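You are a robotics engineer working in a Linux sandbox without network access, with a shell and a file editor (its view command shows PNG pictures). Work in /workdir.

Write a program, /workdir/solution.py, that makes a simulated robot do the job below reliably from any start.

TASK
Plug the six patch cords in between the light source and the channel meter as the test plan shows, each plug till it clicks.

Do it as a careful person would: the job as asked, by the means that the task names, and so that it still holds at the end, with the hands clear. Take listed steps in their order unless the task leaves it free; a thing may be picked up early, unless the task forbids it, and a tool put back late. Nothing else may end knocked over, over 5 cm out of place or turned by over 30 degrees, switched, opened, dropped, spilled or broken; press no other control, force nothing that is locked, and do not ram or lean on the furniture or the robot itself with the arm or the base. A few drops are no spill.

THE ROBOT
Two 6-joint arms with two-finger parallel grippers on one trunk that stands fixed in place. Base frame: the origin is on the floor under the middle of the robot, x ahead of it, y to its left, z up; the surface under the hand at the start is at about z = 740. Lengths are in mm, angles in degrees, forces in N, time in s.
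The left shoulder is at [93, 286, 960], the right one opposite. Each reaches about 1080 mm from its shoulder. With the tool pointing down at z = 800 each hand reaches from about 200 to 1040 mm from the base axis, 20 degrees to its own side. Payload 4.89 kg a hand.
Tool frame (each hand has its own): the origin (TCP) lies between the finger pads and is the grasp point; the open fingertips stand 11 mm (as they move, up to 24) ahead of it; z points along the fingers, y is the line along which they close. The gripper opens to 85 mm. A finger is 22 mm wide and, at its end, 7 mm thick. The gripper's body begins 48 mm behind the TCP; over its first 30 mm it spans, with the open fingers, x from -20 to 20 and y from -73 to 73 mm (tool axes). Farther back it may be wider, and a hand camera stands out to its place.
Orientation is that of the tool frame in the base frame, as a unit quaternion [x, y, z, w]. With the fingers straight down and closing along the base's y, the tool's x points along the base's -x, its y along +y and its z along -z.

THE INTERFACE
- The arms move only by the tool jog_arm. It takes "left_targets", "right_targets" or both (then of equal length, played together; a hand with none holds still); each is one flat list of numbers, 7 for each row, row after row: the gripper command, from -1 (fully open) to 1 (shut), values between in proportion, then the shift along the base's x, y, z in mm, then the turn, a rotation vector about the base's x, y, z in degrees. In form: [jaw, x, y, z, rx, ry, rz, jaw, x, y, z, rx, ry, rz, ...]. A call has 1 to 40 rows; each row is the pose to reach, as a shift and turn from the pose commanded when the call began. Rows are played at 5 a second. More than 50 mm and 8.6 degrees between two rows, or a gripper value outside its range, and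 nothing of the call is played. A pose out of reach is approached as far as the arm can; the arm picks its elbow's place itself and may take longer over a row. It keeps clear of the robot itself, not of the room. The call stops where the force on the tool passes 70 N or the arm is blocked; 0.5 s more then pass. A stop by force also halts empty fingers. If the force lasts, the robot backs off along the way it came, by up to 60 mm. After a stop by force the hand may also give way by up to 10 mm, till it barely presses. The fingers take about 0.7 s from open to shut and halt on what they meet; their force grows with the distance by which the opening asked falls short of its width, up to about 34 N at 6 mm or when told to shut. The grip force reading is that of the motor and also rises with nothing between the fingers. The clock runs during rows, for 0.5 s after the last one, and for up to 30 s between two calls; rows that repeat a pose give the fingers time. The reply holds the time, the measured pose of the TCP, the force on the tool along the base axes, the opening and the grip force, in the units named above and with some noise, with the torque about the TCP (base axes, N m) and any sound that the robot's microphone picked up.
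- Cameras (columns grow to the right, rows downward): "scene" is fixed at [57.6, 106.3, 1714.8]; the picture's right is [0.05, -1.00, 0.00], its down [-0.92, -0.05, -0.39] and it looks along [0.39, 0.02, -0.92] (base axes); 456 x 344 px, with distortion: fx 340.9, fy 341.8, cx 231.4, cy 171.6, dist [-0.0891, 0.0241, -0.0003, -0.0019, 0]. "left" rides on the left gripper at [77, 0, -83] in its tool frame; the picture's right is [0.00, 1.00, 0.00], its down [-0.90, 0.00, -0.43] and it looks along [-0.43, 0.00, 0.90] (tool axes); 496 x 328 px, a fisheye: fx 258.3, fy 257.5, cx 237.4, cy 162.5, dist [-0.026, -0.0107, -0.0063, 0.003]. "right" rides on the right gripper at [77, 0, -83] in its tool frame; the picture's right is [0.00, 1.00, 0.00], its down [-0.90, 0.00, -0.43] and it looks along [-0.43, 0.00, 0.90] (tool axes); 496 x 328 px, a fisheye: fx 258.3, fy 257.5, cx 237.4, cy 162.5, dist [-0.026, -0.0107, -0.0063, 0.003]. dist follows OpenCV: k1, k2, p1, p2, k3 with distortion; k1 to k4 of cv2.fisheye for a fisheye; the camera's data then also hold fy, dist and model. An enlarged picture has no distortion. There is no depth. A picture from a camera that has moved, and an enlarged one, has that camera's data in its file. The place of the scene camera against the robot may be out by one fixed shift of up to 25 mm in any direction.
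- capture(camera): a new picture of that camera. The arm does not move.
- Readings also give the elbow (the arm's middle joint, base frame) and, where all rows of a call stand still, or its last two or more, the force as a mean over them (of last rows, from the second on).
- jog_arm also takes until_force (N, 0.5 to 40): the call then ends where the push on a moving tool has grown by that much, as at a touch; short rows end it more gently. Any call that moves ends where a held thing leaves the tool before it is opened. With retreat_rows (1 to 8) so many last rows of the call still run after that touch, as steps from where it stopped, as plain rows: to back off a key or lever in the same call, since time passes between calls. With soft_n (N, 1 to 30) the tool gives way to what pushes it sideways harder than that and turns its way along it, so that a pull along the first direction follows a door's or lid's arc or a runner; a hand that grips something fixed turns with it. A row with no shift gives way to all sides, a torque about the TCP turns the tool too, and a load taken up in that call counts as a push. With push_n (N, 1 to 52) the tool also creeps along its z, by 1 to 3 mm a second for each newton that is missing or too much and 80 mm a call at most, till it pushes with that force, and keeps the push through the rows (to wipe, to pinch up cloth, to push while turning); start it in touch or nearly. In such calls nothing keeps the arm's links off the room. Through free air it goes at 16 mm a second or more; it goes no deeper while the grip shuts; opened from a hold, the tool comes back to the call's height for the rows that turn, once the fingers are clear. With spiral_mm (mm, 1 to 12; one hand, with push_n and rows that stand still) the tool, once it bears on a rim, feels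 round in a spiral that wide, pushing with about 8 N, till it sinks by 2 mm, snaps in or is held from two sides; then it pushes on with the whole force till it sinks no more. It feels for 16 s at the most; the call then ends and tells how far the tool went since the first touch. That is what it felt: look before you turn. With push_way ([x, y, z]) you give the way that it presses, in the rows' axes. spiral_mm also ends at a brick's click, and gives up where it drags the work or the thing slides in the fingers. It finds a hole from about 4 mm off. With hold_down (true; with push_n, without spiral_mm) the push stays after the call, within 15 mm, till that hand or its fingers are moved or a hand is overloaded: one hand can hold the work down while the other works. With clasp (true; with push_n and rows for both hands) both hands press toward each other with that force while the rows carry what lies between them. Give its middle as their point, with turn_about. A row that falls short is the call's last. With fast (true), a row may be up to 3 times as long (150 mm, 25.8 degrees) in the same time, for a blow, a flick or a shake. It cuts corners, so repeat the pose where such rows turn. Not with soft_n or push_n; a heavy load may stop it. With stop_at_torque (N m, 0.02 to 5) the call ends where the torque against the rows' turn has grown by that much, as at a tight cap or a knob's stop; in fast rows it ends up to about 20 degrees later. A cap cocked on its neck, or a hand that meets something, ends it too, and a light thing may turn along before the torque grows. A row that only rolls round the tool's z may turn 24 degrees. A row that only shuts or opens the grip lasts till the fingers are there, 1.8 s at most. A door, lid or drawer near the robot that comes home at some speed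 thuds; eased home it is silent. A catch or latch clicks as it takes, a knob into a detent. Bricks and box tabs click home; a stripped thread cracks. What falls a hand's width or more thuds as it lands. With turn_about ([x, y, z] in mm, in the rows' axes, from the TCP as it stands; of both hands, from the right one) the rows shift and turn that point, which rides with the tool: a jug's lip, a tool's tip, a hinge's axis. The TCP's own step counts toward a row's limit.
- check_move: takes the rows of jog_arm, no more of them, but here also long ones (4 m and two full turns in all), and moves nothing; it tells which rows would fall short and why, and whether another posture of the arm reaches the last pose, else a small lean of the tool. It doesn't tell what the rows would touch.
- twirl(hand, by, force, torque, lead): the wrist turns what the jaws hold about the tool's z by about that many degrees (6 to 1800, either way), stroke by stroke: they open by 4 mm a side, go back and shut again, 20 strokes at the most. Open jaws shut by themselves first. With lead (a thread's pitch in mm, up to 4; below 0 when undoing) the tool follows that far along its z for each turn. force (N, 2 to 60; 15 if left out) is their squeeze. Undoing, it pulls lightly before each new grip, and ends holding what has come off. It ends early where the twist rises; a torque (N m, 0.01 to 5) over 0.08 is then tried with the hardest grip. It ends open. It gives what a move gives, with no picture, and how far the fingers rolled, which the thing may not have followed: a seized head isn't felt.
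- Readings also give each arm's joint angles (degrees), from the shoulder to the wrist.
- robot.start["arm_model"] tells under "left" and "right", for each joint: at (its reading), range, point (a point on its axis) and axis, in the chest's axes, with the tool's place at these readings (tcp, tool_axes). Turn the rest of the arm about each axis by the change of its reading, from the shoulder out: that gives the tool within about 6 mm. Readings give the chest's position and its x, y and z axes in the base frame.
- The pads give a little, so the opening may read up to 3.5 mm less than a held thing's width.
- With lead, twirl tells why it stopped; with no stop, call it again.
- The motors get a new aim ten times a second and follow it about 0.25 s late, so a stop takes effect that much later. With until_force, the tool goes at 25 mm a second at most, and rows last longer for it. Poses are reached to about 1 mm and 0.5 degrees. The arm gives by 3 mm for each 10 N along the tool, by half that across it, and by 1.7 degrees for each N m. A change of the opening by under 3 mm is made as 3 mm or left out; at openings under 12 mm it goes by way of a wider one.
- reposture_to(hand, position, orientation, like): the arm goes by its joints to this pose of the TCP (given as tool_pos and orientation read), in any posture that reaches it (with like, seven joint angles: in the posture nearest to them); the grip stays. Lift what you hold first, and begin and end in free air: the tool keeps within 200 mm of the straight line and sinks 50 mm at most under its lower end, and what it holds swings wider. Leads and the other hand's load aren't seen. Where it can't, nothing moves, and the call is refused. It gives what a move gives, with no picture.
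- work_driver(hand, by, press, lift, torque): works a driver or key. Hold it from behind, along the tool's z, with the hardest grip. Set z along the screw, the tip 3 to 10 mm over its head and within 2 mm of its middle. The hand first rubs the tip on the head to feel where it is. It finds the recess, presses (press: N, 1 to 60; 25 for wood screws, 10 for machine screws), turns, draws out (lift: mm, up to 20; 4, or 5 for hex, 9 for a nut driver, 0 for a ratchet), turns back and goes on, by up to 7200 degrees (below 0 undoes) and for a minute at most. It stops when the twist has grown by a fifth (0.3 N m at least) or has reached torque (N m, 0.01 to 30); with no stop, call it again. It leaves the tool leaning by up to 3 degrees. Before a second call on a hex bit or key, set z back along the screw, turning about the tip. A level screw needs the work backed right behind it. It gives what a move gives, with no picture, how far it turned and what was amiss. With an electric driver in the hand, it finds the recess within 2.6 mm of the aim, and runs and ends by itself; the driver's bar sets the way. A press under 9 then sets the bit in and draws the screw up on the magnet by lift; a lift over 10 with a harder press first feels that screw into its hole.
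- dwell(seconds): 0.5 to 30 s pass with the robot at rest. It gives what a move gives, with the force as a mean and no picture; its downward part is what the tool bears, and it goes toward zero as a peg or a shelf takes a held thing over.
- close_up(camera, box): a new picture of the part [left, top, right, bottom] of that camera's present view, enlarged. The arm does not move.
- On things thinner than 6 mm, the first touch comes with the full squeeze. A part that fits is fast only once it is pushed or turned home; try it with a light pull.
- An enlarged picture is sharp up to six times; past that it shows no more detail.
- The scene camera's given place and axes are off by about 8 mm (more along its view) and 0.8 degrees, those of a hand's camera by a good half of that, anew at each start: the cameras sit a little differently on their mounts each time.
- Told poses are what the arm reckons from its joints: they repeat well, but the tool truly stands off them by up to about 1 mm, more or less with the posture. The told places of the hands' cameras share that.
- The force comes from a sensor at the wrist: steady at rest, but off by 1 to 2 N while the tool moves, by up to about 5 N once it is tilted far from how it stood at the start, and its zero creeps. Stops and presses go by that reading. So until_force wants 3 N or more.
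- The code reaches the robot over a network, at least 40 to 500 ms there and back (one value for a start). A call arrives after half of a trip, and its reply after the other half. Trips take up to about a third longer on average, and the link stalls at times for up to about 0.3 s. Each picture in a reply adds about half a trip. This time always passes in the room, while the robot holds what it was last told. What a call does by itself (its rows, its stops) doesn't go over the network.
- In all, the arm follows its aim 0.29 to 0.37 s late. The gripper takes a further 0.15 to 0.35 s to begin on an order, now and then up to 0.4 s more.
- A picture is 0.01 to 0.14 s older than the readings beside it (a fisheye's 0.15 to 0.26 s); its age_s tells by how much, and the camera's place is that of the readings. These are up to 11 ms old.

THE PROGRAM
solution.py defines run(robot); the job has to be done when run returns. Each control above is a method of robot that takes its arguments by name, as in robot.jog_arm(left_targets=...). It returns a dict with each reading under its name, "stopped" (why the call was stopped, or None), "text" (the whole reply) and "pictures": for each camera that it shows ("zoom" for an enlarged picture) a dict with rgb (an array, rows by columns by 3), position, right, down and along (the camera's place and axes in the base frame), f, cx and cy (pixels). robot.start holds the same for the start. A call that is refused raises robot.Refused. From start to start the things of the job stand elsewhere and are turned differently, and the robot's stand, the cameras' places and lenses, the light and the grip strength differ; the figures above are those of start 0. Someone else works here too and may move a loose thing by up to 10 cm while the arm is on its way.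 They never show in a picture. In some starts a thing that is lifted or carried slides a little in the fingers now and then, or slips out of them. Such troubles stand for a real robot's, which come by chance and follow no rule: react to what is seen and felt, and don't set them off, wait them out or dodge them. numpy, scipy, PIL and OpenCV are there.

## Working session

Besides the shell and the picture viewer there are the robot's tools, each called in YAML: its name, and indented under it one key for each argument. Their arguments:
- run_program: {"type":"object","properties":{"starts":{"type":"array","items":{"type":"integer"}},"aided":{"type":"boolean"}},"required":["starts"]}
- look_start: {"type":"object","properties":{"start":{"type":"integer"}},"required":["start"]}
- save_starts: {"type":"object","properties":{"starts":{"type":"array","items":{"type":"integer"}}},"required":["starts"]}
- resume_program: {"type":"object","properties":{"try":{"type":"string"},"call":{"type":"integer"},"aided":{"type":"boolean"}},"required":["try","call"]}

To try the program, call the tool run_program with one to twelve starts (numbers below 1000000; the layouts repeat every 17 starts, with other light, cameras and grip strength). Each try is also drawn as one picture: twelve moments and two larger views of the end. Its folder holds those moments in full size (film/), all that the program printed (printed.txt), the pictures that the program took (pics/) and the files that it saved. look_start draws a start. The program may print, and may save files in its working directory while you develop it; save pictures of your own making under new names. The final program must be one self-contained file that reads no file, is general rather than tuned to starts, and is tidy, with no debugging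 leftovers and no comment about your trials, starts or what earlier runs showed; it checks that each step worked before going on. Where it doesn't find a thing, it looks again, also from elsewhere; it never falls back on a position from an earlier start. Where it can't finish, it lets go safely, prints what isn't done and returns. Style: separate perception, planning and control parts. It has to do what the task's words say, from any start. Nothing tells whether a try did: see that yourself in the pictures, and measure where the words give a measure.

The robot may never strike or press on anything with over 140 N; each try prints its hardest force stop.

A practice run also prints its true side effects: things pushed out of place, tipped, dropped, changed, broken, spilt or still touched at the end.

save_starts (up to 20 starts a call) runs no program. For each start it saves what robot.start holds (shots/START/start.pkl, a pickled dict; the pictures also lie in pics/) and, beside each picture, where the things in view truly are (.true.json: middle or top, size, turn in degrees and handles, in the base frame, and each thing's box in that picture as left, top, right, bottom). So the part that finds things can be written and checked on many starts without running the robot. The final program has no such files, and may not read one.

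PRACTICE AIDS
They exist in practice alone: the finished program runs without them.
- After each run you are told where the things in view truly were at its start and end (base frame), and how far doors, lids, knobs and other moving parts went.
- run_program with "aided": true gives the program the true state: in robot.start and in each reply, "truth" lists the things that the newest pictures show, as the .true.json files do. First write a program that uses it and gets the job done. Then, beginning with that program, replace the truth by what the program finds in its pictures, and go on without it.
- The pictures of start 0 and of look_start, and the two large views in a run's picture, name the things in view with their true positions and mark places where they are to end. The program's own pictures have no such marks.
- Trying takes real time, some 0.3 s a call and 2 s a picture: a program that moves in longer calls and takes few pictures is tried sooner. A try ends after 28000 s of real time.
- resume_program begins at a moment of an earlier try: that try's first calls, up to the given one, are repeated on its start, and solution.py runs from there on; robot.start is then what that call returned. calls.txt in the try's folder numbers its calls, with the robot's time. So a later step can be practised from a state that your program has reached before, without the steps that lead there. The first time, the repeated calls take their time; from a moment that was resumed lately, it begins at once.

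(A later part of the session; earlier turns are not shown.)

```bash
cd /workdir && ls -la . src dev runs && cat dev/build.sh && cat src/a_head.py src/b_view.py
```

```text
.:
total 72
drwxr-xr-x  9 agent agent  4096 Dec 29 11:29 .
drwxr-xr-x 22 root  root   4096 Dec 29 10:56 ..
drwxr-xr-x  2 agent agent  4096 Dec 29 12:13 dev
drwxr-xr-x  2 agent agent  4096 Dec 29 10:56 pics
drwxr-xr-x 21 agent agent  4096 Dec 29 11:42 runs
drwxr-xr-x 19 agent agent  4096 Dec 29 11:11 shots
-rw-r--r--  1 agent agent 35122 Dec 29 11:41 solution.py
drwxr-xr-x  2 agent agent  4096 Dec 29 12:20 src
drwxr-xr-x  3 agent agent  4096 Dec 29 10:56 start0
drwxr-xr-x  2 agent agent  4096 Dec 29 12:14 v

dev:
total 88
drwxr-xr-x 2 agent agent 4096 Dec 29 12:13 .
drwxr-xr-x 9 agent agent 4096 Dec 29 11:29 ..
-rw-r--r-- 1 agent agent 1991 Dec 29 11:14 base.py
-rwxr-xr-x 1 agent agent  236 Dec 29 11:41 build.sh
-rw-r--r-- 1 agent agent  911 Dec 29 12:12 calls.py
-rw-r--r-- 1 agent agent 2463 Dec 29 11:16 cam.py
-rw-r--r-- 1 agent agent 1057 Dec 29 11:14 e1.py
-rw-r--r-- 1 agent agent 2166 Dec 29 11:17 e2.py
-rw-r--r-- 1 agent agent 1978 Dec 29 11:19 e3.py
-rw-r--r-- 1 agent agent 1476 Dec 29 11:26 e4.py
-rw-r--r-- 1 agent agent 1577 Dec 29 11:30 e5.py
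-rw-r--r-- 1 agent agent  768 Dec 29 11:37 e6.py
-rw-r--r-- 1 agent agent 2295 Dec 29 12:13 lib.py
-rw-r--r-- 1 agent agent  791 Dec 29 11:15 mont.py
-rw-r--r-- 1 agent agent  397 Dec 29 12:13 show.py
-rw-r--r-- 1 agent agent 1461 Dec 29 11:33 t1.py
-rw-r--r-- 1 agent agent 1775 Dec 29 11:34 t2.py
-rw-r--r-- 1 agent agent  413 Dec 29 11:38 t3.py
-rw-r--r-- 1 agent agent  975 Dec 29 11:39 t4.py
-rw-r--r-- 1 agent agent 1514 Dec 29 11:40 t5.py
-rw-r--r-- 1 agent agent 1712 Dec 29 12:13 t6.py
-rw-r--r-- 1 agent agent 1395 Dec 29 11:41 tail.py

runs:
total 84
drwxr-xr-x 21 agent agent 4096 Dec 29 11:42 .
drwxr-xr-x  9 agent agent 4096 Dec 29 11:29 ..
drwxr-xr-x  3 agent agent 4096 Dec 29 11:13 002_start9
drwxr-xr-x  4 agent agent 4096 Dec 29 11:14 003_start0
drwxr-xr-x  4 agent agent 4096 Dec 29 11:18 004_start0
drwxr-xr-x  4 agent agent 4096 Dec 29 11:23 005_start0
drwxr-xr-x  4 agent agent 4096 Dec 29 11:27 006_start18
drwxr-xr-x  4 agent agent 4096 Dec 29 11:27 006_start20
drwxr-xr-x  4 agent agent 4096 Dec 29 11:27 006_start22
drwxr-xr-x  4 agent agent 4096 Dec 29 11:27 006_start26
drwxr-xr-x  4 agent agent 4096 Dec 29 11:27 006_start27
drwxr-xr-x  4 agent agent 4096 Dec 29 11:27 006_start28
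drwxr-xr-x  4 agent agent 4096 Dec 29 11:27 006_start29
drwxr-xr-x  4 agent agent 4096 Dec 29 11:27 006_start30
drwxr-xr-x  4 agent agent 4096 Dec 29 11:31 007_start0
drwxr-xr-x  4 agent agent 4096 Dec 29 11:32 007_start22
drwxr-xr-x  4 agent agent 4096 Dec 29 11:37 008_start0
drwxr-xr-x  4 agent agent 4096 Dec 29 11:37 009_start0
drwxr-xr-x  4 agent agent 4096 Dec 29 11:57 010_start0
drwxr-xr-x  4 agent agent 4096 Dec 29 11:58 010_start18
drwxr-xr-x  4 agent agent 4096 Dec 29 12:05 010_start22

src:
total 80
drwxr-xr-x 2 agent agent  4096 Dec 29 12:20 .
drwxr-xr-x 9 agent agent  4096 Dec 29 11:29 ..
-rw-r--r-- 1 agent agent  3828 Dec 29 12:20 a_head.py
-rw-r--r-- 1 agent agent  8553 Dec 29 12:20 b_view.py
-rw-r--r-- 1 agent agent  4315 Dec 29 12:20 c_sockets.py
-rw-r--r-- 1 agent agent  9456 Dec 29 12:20 d_plugs.py
-rw-r--r-- 1 agent agent 12851 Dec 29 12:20 h_plan.py
-rw-r--r-- 1 agent agent  5133 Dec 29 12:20 m_arm.py
-rw-r--r-- 1 agent agent  8844 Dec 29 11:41 n_job.py
#!/bin/bash
cd /workdir
if [ "$1" = final ]; then cat src/*.py | grep -v '#DBG' > solution.py; else cat src/*.py $1 dev/tail.py > solution.py; fi
python3 -c "compile(open('/workdir/solution.py').read(),'s','exec')" && wc -l solution.py
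"""Plug six patch cords in between a light source and a channel meter, as the test plan shows.

Lengths are in mm and angles in degrees, in the robot's base frame unless stated otherwise.
"""
import itertools
from dataclasses import dataclass, field, replace
from functools import cache, cached_property

import cv2
import numpy as np
from scipy import ndimage
from scipy.optimize import least_squares, linear_sum_assignment
from scipy.spatial.transform import Rotation

# ----------------------------------------------------------------------------------------------
# Shapes of the things
# ----------------------------------------------------------------------------------------------
BENCH_Z = 740.0

# An instrument. Its frame: origin in the middle of the socket row, x into the panel, y to the left.
CASE_WIDTH, CASE_DEPTH, CASE_HEIGHT = 250.0, 135.0, 92.0
SOCKET_HEIGHT = 45.0
SOCKET_Z = BENCH_Z + SOCKET_HEIGHT
SOCKET_Y = 36.0 * np.array([2.5, 1.5, 0.5, -0.5, -1.5, -2.5])
BEZEL_HALF, BEZEL_OFFSET = (11.6, 7.4), (0.42, -0.1, -0.12)
RIM_HALF = (7.1, 4.05)

# A plug. Its frame: origin in the middle of the body's front face, x toward the tips, y to the left.
BODY_LENGTH, BODY_HALF = 27.0, (6.87, 5.37)
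TIP_LENGTH, TIP_HALF = 11.1, (5.72, 2.65)
BOOT_END = -43.0
RESTING_Z, ON_EDGE_Z = BENCH_Z + 5.5, BENCH_Z + 7.0
CORD_LENGTH = 445.0
PLUG_MIDDLE = np.array([-16.0, 0.0, 0.0])

HUES = {"orange": 24, "yellow": 48, "green": 135, "aqua": 186, "blue": 221, "violet": 283}

UP = np.array([0.0, 0.0, 1.0])


# ----------------------------------------------------------------------------------------------
# Geometry
# ----------------------------------------------------------------------------------------------
def turn(axes, angles):
    return Rotation.from_euler(axes, angles, degrees=True).as_matrix()


def heading(yaw):
    return np.array([np.cos(np.radians(yaw)), np.sin(np.radians(yaw)), 0.0])


def wrap(angle):
    return (angle + 180.0) % 360.0 - 180.0


def grid(*axes):
    """All combinations of the given coordinates, one to a row."""
    return np.stack(np.meshgrid(*axes, indexing="ij"), -1).reshape(-1, len(axes)).astype(float)


def span(low, high, step):
    return np.linspace(low, high, int(np.ceil((high - low) / step)) + 1)


def placed(points, places, z):
    """Flat points (x, y) laid out at each of the places (x, y, yaw), at the height z."""
    cos, sin = np.cos(np.radians(places[:, 2:])), np.sin(np.radians(places[:, 2:]))
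    x = places[:, :1] + cos * points[:, 0] - sin * points[:, 1]
    y = places[:, 1:2] + sin * points[:, 0] + cos * points[:, 1]
    return np.stack([x, y, np.full_like(x, z)], -1)


@dataclass(eq=False)
class Pose:
    p: np.ndarray
    R: np.ndarray

    def __call__(self, points):
        return np.asarray(points, float) @ self.R.T + self.p

    def __matmul__(self, other):
        return Pose(self(other.p), self.R @ other.R)

    @property
    def inverse(self):
        return Pose(-self.p @ self.R, self.R.T)

    @property
    def yaw(self):
        return float(np.degrees(np.arctan2(self.R[1, 0], self.R[0, 0])))

    @property
    def pitch(self):
        """How far the x axis points up."""
        return float(np.degrees(np.arcsin(self.R[2, 0])))

    def shifted(self, shift):
        return Pose(self.p + shift, self.R)

    def at_height(self, z):
        return Pose(np.append(self.p[:2], z), self.R)

    def nudged(self, shift=(0, 0, 0), twist=(0, 0, 0), pivot=(0, 0, 0)):
        """This pose after a shift and a turn about a pivot, all in its own axes."""
        axes = Rotation.from_rotvec(twist, degrees=True).as_matrix()
        return self @ Pose(np.asarray(shift, float) + pivot - axes @ pivot, axes)


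IDENTITY = Pose(np.zeros(3), np.eye(3))


def level_pose(x, y, z, yaw):
    return Pose(np.array([x, y, z], float), turn("z", yaw))


# ----------------------------------------------------------------------------------------------
# Perception: pictures
# ----------------------------------------------------------------------------------------------
def ramp(value, low, high):
    return np.clip((value - low) / (high - low), 0.0, 1.0)


class View:
    """A picture with its camera. `mount` is the camera's true pose in the pose that is told."""

    def __init__(self, picture, mount=IDENTITY):
        self.picture = picture
        axes = np.array([picture["right"], picture["down"], picture["along"]], float).T
        self.told = Pose(np.array(picture["position"], float), Rotation.from_matrix(axes).as_matrix())
        self.pose = self.told @ mount
        self.size = np.array(picture["rgb"].shape[1::-1])
        self.focal = np.array([picture["f"], picture.get("fy", picture["f"])], float)
        self.centre = np.array([picture["cx"], picture["cy"]], float)
        self.colours = {}

    def pixels(self, local):
        """Pixels of points that are given in the camera's axes."""
        if self.picture.get("model") == "fisheye":
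            radius = np.hypot(local[..., 0], local[..., 1]) + 1e-9
            angle = np.arctan2(radius, local[..., 2])
            bent = angle * np.polyval([*np.asarray(self.picture["dist"])[3::-1], 1.0], angle ** 2)
            return local[..., :2] * (bent / radius)[..., None] * self.focal + self.centre
        return local[..., :2] / np.maximum(local[..., 2:], 1e-3) * self.focal + self.centre

    def project(self, points):
        return self.pixels(self.pose.inverse(points))

    def on_level(self, pixels, z):
        """Where the rays of an enlarged picture's pixels meet the height z."""
        flat = (np.asarray(pixels, float) - self.centre) / self.focal
        rays = np.concatenate([flat, np.ones_like(flat[..., :1])], -1) @ self.pose.R.T
        return self.pose.p + rays * (z - self.pose.p[2]) / rays[..., 2:]

    def shows(self, pixels, margin=0):
        return np.all((pixels >= margin) & (pixels <= self.size - 1 - margin), axis=-1)

    def clear_of(self, solids, margin=0):
        """A layer that is 0 where the convex solids (given by their corners) are seen, and 1 elsewhere."""
        mask = np.ones(self.size[::-1], np.uint8)
        for solid in solids:
            if np.all(self.pose.inverse(solid)[:, 2] > 20):
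                cv2.fillConvexPoly(mask, cv2.convexHull(np.rint(self.project(solid)).astype(np.int32)), 0)
        return cv2.erode(mask, np.ones((2 * margin + 1, 2 * margin + 1), np.uint8)).astype(np.float32)

    def mm_per_pixel(self, point):
        return self.pose.inverse(point)[..., 2] / self.focal[0]

    @staticmethod
    def read(layer, pixels, outside=0.0):
        return ndimage.map_coordinates(layer, [pixels[..., 1], pixels[..., 0]], order=1, cval=outside)

    def sample(self, layer, points, outside=0.0):
        return self.read(layer, self.project(points), outside)

    @cached_property
    def rgb(self):
        return cv2.GaussianBlur(np.asarray(self.picture["rgb"], np.float32) / 255, (0, 0), 0.8)

    @cached_property
    def hsv(self):
        return np.moveaxis(cv2.cvtColor(self.rgb, cv2.COLOR_RGB2HSV), -1, 0)

    @cached_property
    def grey(self):
        return self.rgb.mean(axis=2)

    @cached_property
    def whiteness(self):
        return self.rgb.min(axis=2)

    @cached_property
    def pale(self):
        """Rises from the bench to a plug's white and cream parts."""
        return (self.whiteness + self.rgb[..., :2].min(axis=2)) / 2

    @cached_property
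    def light(self):
        """How surely each pixel is white or cream, from 0 to 1."""
        bench = np.percentile(self.pale, 35)
        return ramp(self.pale, bench + 0.08, bench + 0.25) * ramp(self.hsv[1], 0.45, 0.32)

    @cached_property
    def teal(self):
        return self.rgb[..., 1] - self.rgb[..., 0]

    @cached_property
    def bezel(self):
        hue, saturation, _ = self.hsv
        return ramp(np.abs(hue - HUES["aqua"]), 24, 12) * ramp(saturation, 0.15, 0.4)

    def tint(self, name):
        """The saturation of all that has roughly a cord's hue, in light and shade alike."""
        if ("tint", name) not in self.colours:
            hue, _, value = self.hsv
            near = ramp(np.abs(wrap(hue - HUES[name])), 55, 40)
            self.colours["tint", name] = near * (value - self.whiteness) / (value + 0.08)
        return self.colours["tint", name]

    def colour(self, name):
        """How surely each pixel has a cord's colour, from 0 to 1."""
        if name not in self.colours:
            hue, saturation, value = self.hsv
            if name in ("orange", "yellow"):
                # Where red is clipped, orange drifts toward yellow; yellow clips in green as well.
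                border = 37 + 9 * ramp(value, 0.96, 0.995) * ramp(self.rgb[..., 1], 0.88, 0.8)
                hue = wrap(hue)
                near = (ramp(hue, 0, 10) * ramp(hue - border, 2, -2) if name == "orange"
                        else ramp(hue, 80, 66) * ramp(hue - border, -2, 2))
            else:
                width = {"green": 30, "aqua": 20, "blue": 20, "violet": 35}[name]
                near = ramp(np.abs(hue - HUES[name]), width, width - 8)
            least = {"orange": 0.38, "yellow": 0.3, "blue": 0.33}.get(name, 0.22)
            self.colours[name] = (near * ramp(saturation, least, least + 0.13) * ramp(value, 0.1, 0.2))
        return self.colours[name]


@dataclass
class Edges:
    """Edge points seen in one view: each model point belongs on the line through `pixels` across `normals`."""
    view: View
    points: np.ndarray
    pixels: np.ndarray
    normals: np.ndarray
    mm_per_pixel: np.ndarray
    sought: int

    def misfit(self, pose, mount=None):
        camera = self.view.pose if mount is None else self.view.told @ mount
        seen = self.view.pixels((camera.inverse @ pose)(self.points))
        return np.sum((seen - self.pixels) * self.normals, axis=1) * self.mm_per_pixel


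def find_edges(view, layer, pose, points, along, outward, reach, contrast):
    """Look from model edge points, across the edge, for the steepest fall of a layer toward the outside."""
    at = view.project(pose(points))
    tangent = view.project(pose(points + 0.1 * along)) - at
    normals = tangent[:, ::-1] * [1, -1] / (np.linalg.norm(tangent, axis=1, keepdims=True) + 1e-9)
    normals *= np.sign(np.sum((view.project(pose(points + 0.1 * outward)) - at) * normals, axis=1))[:, None]
    scale = view.mm_per_pixel(pose(points))
    if not len(points):
        return Edges(view, points, at, normals, scale, 0)
    count = int(np.ceil(2 * max(reach / np.median(scale), 1.5))) + 3
    steps = np.arange(-count, count + 1) * 0.5
    lines = at[:, None] + steps[:, None] * normals[:, None]
    side = normals[:, None, ::-1] * [1, -1]
    profile = sum(view.read(layer, lines + k * side, np.nan) for k in (-1.5, 0, 1.5)) / 3
    fall = np.nan_to_num(profile[:, :-4] - profile[:, 4:])
    best = 1 + np.argmax(fall[:, 1:-1], axis=1)
    before, peak, after = (fall[np.arange(len(fall)), best + k] for k in (-1, 0, 1))
    good = (peak > contrast) & (peak >= before) & (peak >= after) & view.shows(at, 3)
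    offset = steps[best + 2] + 0.25 * (before - after) / np.minimum(before - 2 * peak + after, -1e-6)
    return Edges(view, points[good], (at + offset[:, None] * normals)[good], normals[good], scale[good], len(points))


def fit_pose(pose, edges, slack, softness, pivot=(0, 0, 0)):
    """Move a pose onto the edges. `slack` is how far each of its six coordinates may be off (0: fixed)."""
    slack = np.asarray(slack, float)
    free = slack > 0

    def moved(values):
        step = np.zeros(6)
        step[free] = values
        return pose.nudged(step[:3], step[3:], pivot)

    def residuals(values):
        trial = moved(values)
        misfit = np.concatenate([e.misfit(trial) for e in edges])
        return np.concatenate([damped(misfit / softness), values / slack[free]])

    return moved(least_squares(residuals, np.zeros(free.sum()), max_nfev=30).x)


def damped(residuals):
    """Residuals whose squares follow the Cauchy loss, so that stray edges count little."""
    return np.sign(residuals) * np.sqrt(np.log1p(residuals ** 2))


def agreement(edges, pose):
    """The share of the edge points sought that were found where the pose has them."""
    found = sum(np.sum(np.abs(e.misfit(pose)) < np.maximum(0.3, 0.8 * e.mm_per_pixel)) for e in edges)
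    return float(found / max(sum(e.sought for e in edges), 1))
```

```bash
cd /workdir && cat src/c_sockets.py src/d_plugs.py
```

```text
# ----------------------------------------------------------------------------------------------
# Perception: instruments and camera calibration
# ----------------------------------------------------------------------------------------------
def outline(half, count):
    """Points on a rectangle in the panel's plane, with the directions along and out of its sides."""
    points, along, outward = [], [], []
    for axis, sign in itertools.product((1, 2), (-1, 1)):
        other = 3 - axis
        for share in np.linspace(-0.75, 0.75, count):
            points.append(np.eye(3)[axis] * sign * half[axis - 1] + np.eye(3)[other] * share * half[other - 1])
            along.append(np.eye(3)[other])
            outward.append(np.eye(3)[axis] * sign)
    return np.array(points), np.array(along), np.array(outward)


def bezel_map(views, xs, ys, z):
    """How much each place at the sockets' height looks like the middle of a teal bezel."""
    ring = outline((9.1, 6.0), 3)[0]
    around = np.vstack([outline((15.0, 11.0), 3)[0], grid([0], [-3, 0, 3], [0])])
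    places = grid(xs, ys, [z])[:, None]
    scores = [v.sample(v.bezel, places + ring).mean(axis=1) - v.sample(v.bezel, places + around).mean(axis=1)
              for v in views]
    return np.max(scores, axis=0).reshape(len(xs), len(ys))


def find_rows(views, middle, reach, yaws, count=1):
    """The best rows of six bezels near `middle`, each as its pose and its six scores."""
    step = 1.5
    xs = middle[0] + np.arange(-reach[0] - 60, reach[0] + 60, step)
    ys = middle[1] + np.arange(-reach[1] - 96, reach[1] + 96, step)
    scores = bezel_map(views, xs, ys, middle[2])
    trials = grid(xs[40:-40], ys[64:-64], yaws)
    angle = np.radians(trials[:, 2:])
    index = [(trials[:, :1] - np.sin(angle) * SOCKET_Y - xs[0]) / step,
             (trials[:, 1:2] + np.cos(angle) * SOCKET_Y - ys[0]) / step]
    each = scores[tuple(np.clip(np.rint(i).astype(int), 0, n - 1) for i, n in zip(index, scores.shape))]
    total = each.sum(axis=1)
    rows = []
    for _ in range(count):
        best = np.argmax(total)
        x, y, yaw = trials[best]
        rows.append((level_pose(x, y, middle[2], yaw), each[best]))
        total[np.abs(trials[:, 1] - y) < CASE_WIDTH - 15] = -np.inf
    return rows


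def bezel_edges(view, panel, reach, hiding=()):
    """The bezels' edges in a view, but for those behind the solids in `hiding`."""
    outer, inner = outline(BEZEL_HALF, 5), outline(RIM_HALF, 4)
    points = np.vstack([np.vstack([outer[0] + BEZEL_OFFSET, inner[0]]) + [0, y, 0] for y in SOCKET_Y])
    along = np.tile(np.vstack([outer[1], inner[1]]), (len(SOCKET_Y), 1))
    outward = np.tile(np.vstack([outer[2], -inner[2]]), (len(SOCKET_Y), 1))
    seen = view.sample(view.clear_of(hiding, 3), panel(points)) > 0.99
    return find_edges(view, view.teal, panel, points[seen], along[seen], outward[seen], reach, 0.03)


def refine_panel(views, panel, slack, hiding=(), reaches=(2.0, 1.0, 0.6)):
    """Fit a panel's pose to the bezels' edges; returns it with the share of them that agrees."""
    for reach in reaches:
        edges = [bezel_edges(view, panel, reach, hiding) for view in views]
        panel = fit_pose(panel, edges, slack, reach / 4)
    return panel, agreement(edges, panel)


def calibrate(views, panel):
    """The camera's mount and the panel's pose, from views of one panel out of several directions."""
    edges = []
    for view in views:
        seen, scores = find_rows([view], panel.p, (22, 16), panel.yaw + span(-5, 5, 1))[0]
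        seen, share = refine_panel([view], seen, [10, 10, 10, 2, 0, 5])
        if np.sum(scores > 0.3) >= 4 and share > 0.4:
            edges.append(bezel_edges(view, seen, 0.6))
    if len(edges) < 4:
        return None

    def unpack(values):
        return IDENTITY.nudged(values[:3], values[3:6]), panel.nudged([*values[6:8], 0], [0, 0, values[8]])

    def misfit(values):
        mount, pose = unpack(values)
        return np.concatenate([e.misfit(pose, mount) for e in edges])

    values = np.zeros(9)
    for softness in (3.0, 0.3):
        values = least_squares(lambda v: np.concatenate([damped(misfit(v) / softness), v[:3] / 3, v[3:6] / 0.3]),
                               values).x
    return unpack(values) if np.median(np.abs(misfit(values))) < 0.35 else None


# ----------------------------------------------------------------------------------------------
# Perception: plugs
# ----------------------------------------------------------------------------------------------
def slab(xs, half):
    return grid(xs, [-half[0], half[0]], [-half[1], half[1]])


def hoop(x, radius):
    angles = np.linspace(0, 2 * np.pi, 16, endpoint=False)
    return np.stack([np.full(16, x), radius * np.cos(angles), radius * np.sin(angles)], axis=1)


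BODY = np.vstack([slab([0, 1.8 - BODY_LENGTH], BODY_HALF), slab([-BODY_LENGTH], (5.5, 4.2))])
TIPS = np.vstack([slab([0, TIP_LENGTH - 1.4], TIP_HALF), slab([TIP_LENGTH], (4.8, 1.6))])
BOOT = np.vstack([hoop(-BODY_LENGTH, 3.5), hoop(-31.0, 3.3), hoop(BOOT_END, 2.05)])


@dataclass(eq=False)
class Plug:
    colour: str
    pose: Pose
    score: float
    clutter: float = 0.0

    @property
    def middle(self):
        return self.pose(PLUG_MIDDLE)

    @property
    def on_edge(self):
        return abs(self.pose.R[2, 1]) > 0.7


def silhouette(view, pose, part):
    """Points on the outline of a convex part as the view sees it, with the directions along and out of it."""
    corners = part[cv2.convexHull(view.project(pose(part)).astype(np.float32), returnPoints=False).ravel()]
    points, along = [], []
    for a, b in zip(corners, np.roll(corners, -1, axis=0)):
        length = np.linalg.norm(b - a)
        count = max(1, int(length / 1.2))
        points += [a + (b - a) * (k + 0.5) / count for k in range(count)]
        along += [(b - a) / length] * count
    points = np.array(points)
    return points, np.array(along), points - part.mean(axis=0)


def plug_edges(view, colour, pose, reach, held):
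    """The plug's outline in a view. A held plug is mirrored in the pads, so its sides are left out."""
    points, along, outward = silhouette(view, pose, BODY)
    sure = np.abs(along[:, 1]) > (0.9 if held else -1.0)
    edges = [find_edges(view, view.tint(colour), pose, points[sure], along[sure], outward[sure], reach, 0.06)]
    off_body = view.clear_of([pose(BODY)], 3)
    for part in (TIPS, BOOT):
        points, along, outward = silhouette(view, pose, part)
        sure = view.sample(off_body, pose(points)) > 0.99
        edges.append(find_edges(view, view.pale, pose, points[sure], along[sure], outward[sure], reach, 0.05))
    return edges


def refine_plug(views, colour, pose, slack, held=False, reaches=(2.5, 1.2, 0.6)):
    """Fit a plug's pose to its outline; returns it with the share of the outline that agrees."""
    for reach in reaches:
        edges = [e for view in views for e in plug_edges(view, colour, pose, reach, held)]
        pose = fit_pose(pose, edges, slack, reach / 4, PLUG_MIDDLE)
    return pose, agreement(edges, pose)


def best_fit(views, colour, guesses, slack, held=False):
    return max((refine_plug(views, colour, guess, slack, held) for guess in guesses), key=lambda fit: fit[1])


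def plug_scores(view, colour, places):
    """How much a plug of that colour seems to lie at each (x, y, yaw) of its middle."""
    def mean(layer, xs, ys):
        return view.sample(layer, placed(grid(xs, ys) - PLUG_MIDDLE[:2], places, RESTING_Z)).mean(axis=1)

    own, light = view.colour(colour), view.light
    body = mean(own, [-24, -17, -10, -3], [-4, 0, 4]) - mean(own, [-23, -13, -3], [-12, 12]) - mean(own, [5], [-4, 4])
    tips = mean(light, [5, 8], [-4, -2, 2, 4]) - mean(light, [15], [-3, 3])
    boot = mean(light, [-32, -36, -40], [0]) - mean(light, [-33, -39], [-5.5, 5.5])
    return 0.5 * body + 0.25 * tips + 0.25 * boot


def find_plugs(view, colour, shown):
    """The plugs of one colour that lie on the bench, in the part of the view that `shown` marks."""
    scale = view.mm_per_pixel(view.on_level(view.size / 2, BENCH_Z))
    density = cv2.GaussianBlur((view.colour(colour) * shown).astype(np.float32), (0, 0), 3.5 / scale)
    peaks = np.argwhere((density > 0.55) & (density == ndimage.maximum_filter(density, int(16 / scale))))
    plugs = []
    for row, column in sorted(peaks, key=lambda peak: -density[tuple(peak)])[:10]:
        best = np.append(view.on_level([column, row], RESTING_Z)[:2], 0.0)
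        for shifts, turns in ((span(-12.5, 12.5, 2.5), np.arange(-180, 180, 10)), (span(-2.4, 2.4, 0.8), span(-8, 8, 2))):
            places = best + grid(shifts, shifts, turns)
            scores = plug_scores(view, colour, places)
            best = places[scores >= scores.max() - 0.01]
            best = best[np.argmin(np.linalg.norm(best - best.mean(axis=0), axis=1))]
        pose = level_pose(*best[:2], RESTING_Z, best[2]).nudged(-PLUG_MIDDLE)
        plugs.append(Plug(colour, pose, float(scores.max())))
    return distinct(plugs)


def distinct(plugs):
    """The plugs, best first, without second sightings."""
    kept = []
    for plug in sorted(plugs, key=lambda plug: -plug.score):
        if all(plug.colour != k.colour or np.linalg.norm(plug.middle - k.middle) > 11.0 for k in kept):
            kept.append(plug)
    return kept


def measure_lying(view, plug):
    """The plug's exact pose from a close view, be it flat or on its edge; its score is the agreement."""
    flat = refine_plug([view], plug.colour, plug.pose, [5, 5, 0, 0, 0, 10])
    rolled = plug.pose.nudged(twist=[90, 0, 0]).at_height(ON_EDGE_Z)
    on_edge = refine_plug([view], plug.colour, rolled, [5, 0, 5, 0, 10, 0])
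    return Plug(plug.colour, *max(flat, on_edge, key=lambda fit: fit[1]))


def measure_gap(view, colour, seat):
    """How far a plug stands out of its seat, or None where no plug of that colour is in it."""
    guesses = [seat.nudged([-gap, 0, 0]) for gap in (0.0, 3.5, 7.0, 10.0)]
    pose, share = best_fit([view], colour, guesses, [3, 1, 0, 0, 0, 1])
    top = view.sample(view.tint(colour), pose(grid(span(-23, -3, 4), [-4, 0, 4], [BODY_HALF[1]])))
    dbg("gap", colour, (seat.inverse @ pose).p, share, np.mean(top > 0.15))  #DBG
    return -(seat.inverse @ pose).p[0] if share > 0.35 and np.mean(top > 0.15) > 0.5 else None


def clutter_layer(view, plug, shown, margin):
    """Where cords and other plugs are seen, leaving out the plug itself and the root of its cord."""
    own = [plug.pose(BODY), plug.pose(slab([BOOT_END - 30, BOOT_END], (6, 3)))]
    outside = view.clear_of(own, int(np.ceil(margin / view.mm_per_pixel(plug.middle))))
    layer = np.max([view.colour(name) * (outside if name == plug.colour else 1) for name in HUES], axis=0)
    return cv2.morphologyEx((layer * shown).astype(np.float32), cv2.MORPH_OPEN,
                            np.ones((max(2, int(1.3 / view.mm_per_pixel(plug.middle))),) * 2, np.uint8))


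def cord_over(view, colour, pose):
    """The share of a plug's top that a cord of another colour hides."""
    top = pose(grid(span(-25, 0, 1), span(-6, 6, 1), [BODY_HALF[1]]))
    others = [name for name in HUES if abs(wrap(HUES[name] - HUES[colour])) > 40]
    return float(np.mean(np.max([view.sample(view.colour(name), top) for name in others], axis=0) > 0.5))


class Chart:
    """The cords' colours over a part of the bench, as seen from above in one or more views."""
    STEP = 1.5

    def __init__(self, views, shown, low, high):
        self.low = np.asarray(low, float)
        axes = [np.arange(a, b, self.STEP) for a, b in zip(low, high)]
        self.cells = grid(*axes, [BENCH_Z + 2.0]).reshape(len(axes[0]), len(axes[1]), 3)
        aside = [np.where(view.shows(view.project(self.cells), 2),
                          np.linalg.norm(self.cells - view.pose.p, axis=-1), np.inf) for view in views]
        nearest = np.argmin(aside, axis=0)
        self.layers = {name: np.choose(nearest, [view.sample(view.colour(name) * mask, self.cells)
                                                 for view, mask in zip(views, shown)]) for name in HUES}

    def read(self, layer, points):
        index = (np.asarray(points)[..., :2] - self.low) / self.STEP
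        return ndimage.map_coordinates(layer, np.moveaxis(index, -1, 0), order=1)

    def trace(self, colour, start):
        """Places (x, y, yaw away from `start`) on a cord where it runs straight, and how far along each lies."""
        cord = self.layers[colour] > 0.4
        bridged = cv2.dilate(cord.astype(np.uint8), cv2.getStructuringElement(cv2.MORPH_ELLIPSE, (7, 7))) > 0
        along = np.where(np.linalg.norm(self.cells[..., :2] - start[:2], axis=-1) < 5.0, 0.0, np.inf)
        reached = along == 0
        for count in range(1, int(CORD_LENGTH / self.STEP)):
            front = ndimage.binary_dilation(reached, np.ones((3, 3)) if count % 2 else None) & bridged & ~reached
            if not front.any():
                break
            along[front] = count * self.STEP
            reached |= front
        points, along = self.cells[cord & reached][:, :2], along[cord & reached]
        places, distances = [], []
        for distance in np.arange(12.0, along.max(initial=0.0), 6.0):
            near = np.abs(along - distance) < 9.0
            if near.sum() >= 10:
                middle = points[near].mean(axis=0)
                _, spread, axes = np.linalg.svd(points[near] - middle, full_matrices=False)
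                way = axes[0] * np.sign(((points[near] - middle) @ axes[0]) @ along[near])
                if spread[1] / np.sqrt(near.sum()) < 1.6:
                    places.append([*middle, np.degrees(np.arctan2(way[1], way[0]))])
                    distances.append(distance)
        return np.reshape(places, (-1, 3)), np.array(distances)
```

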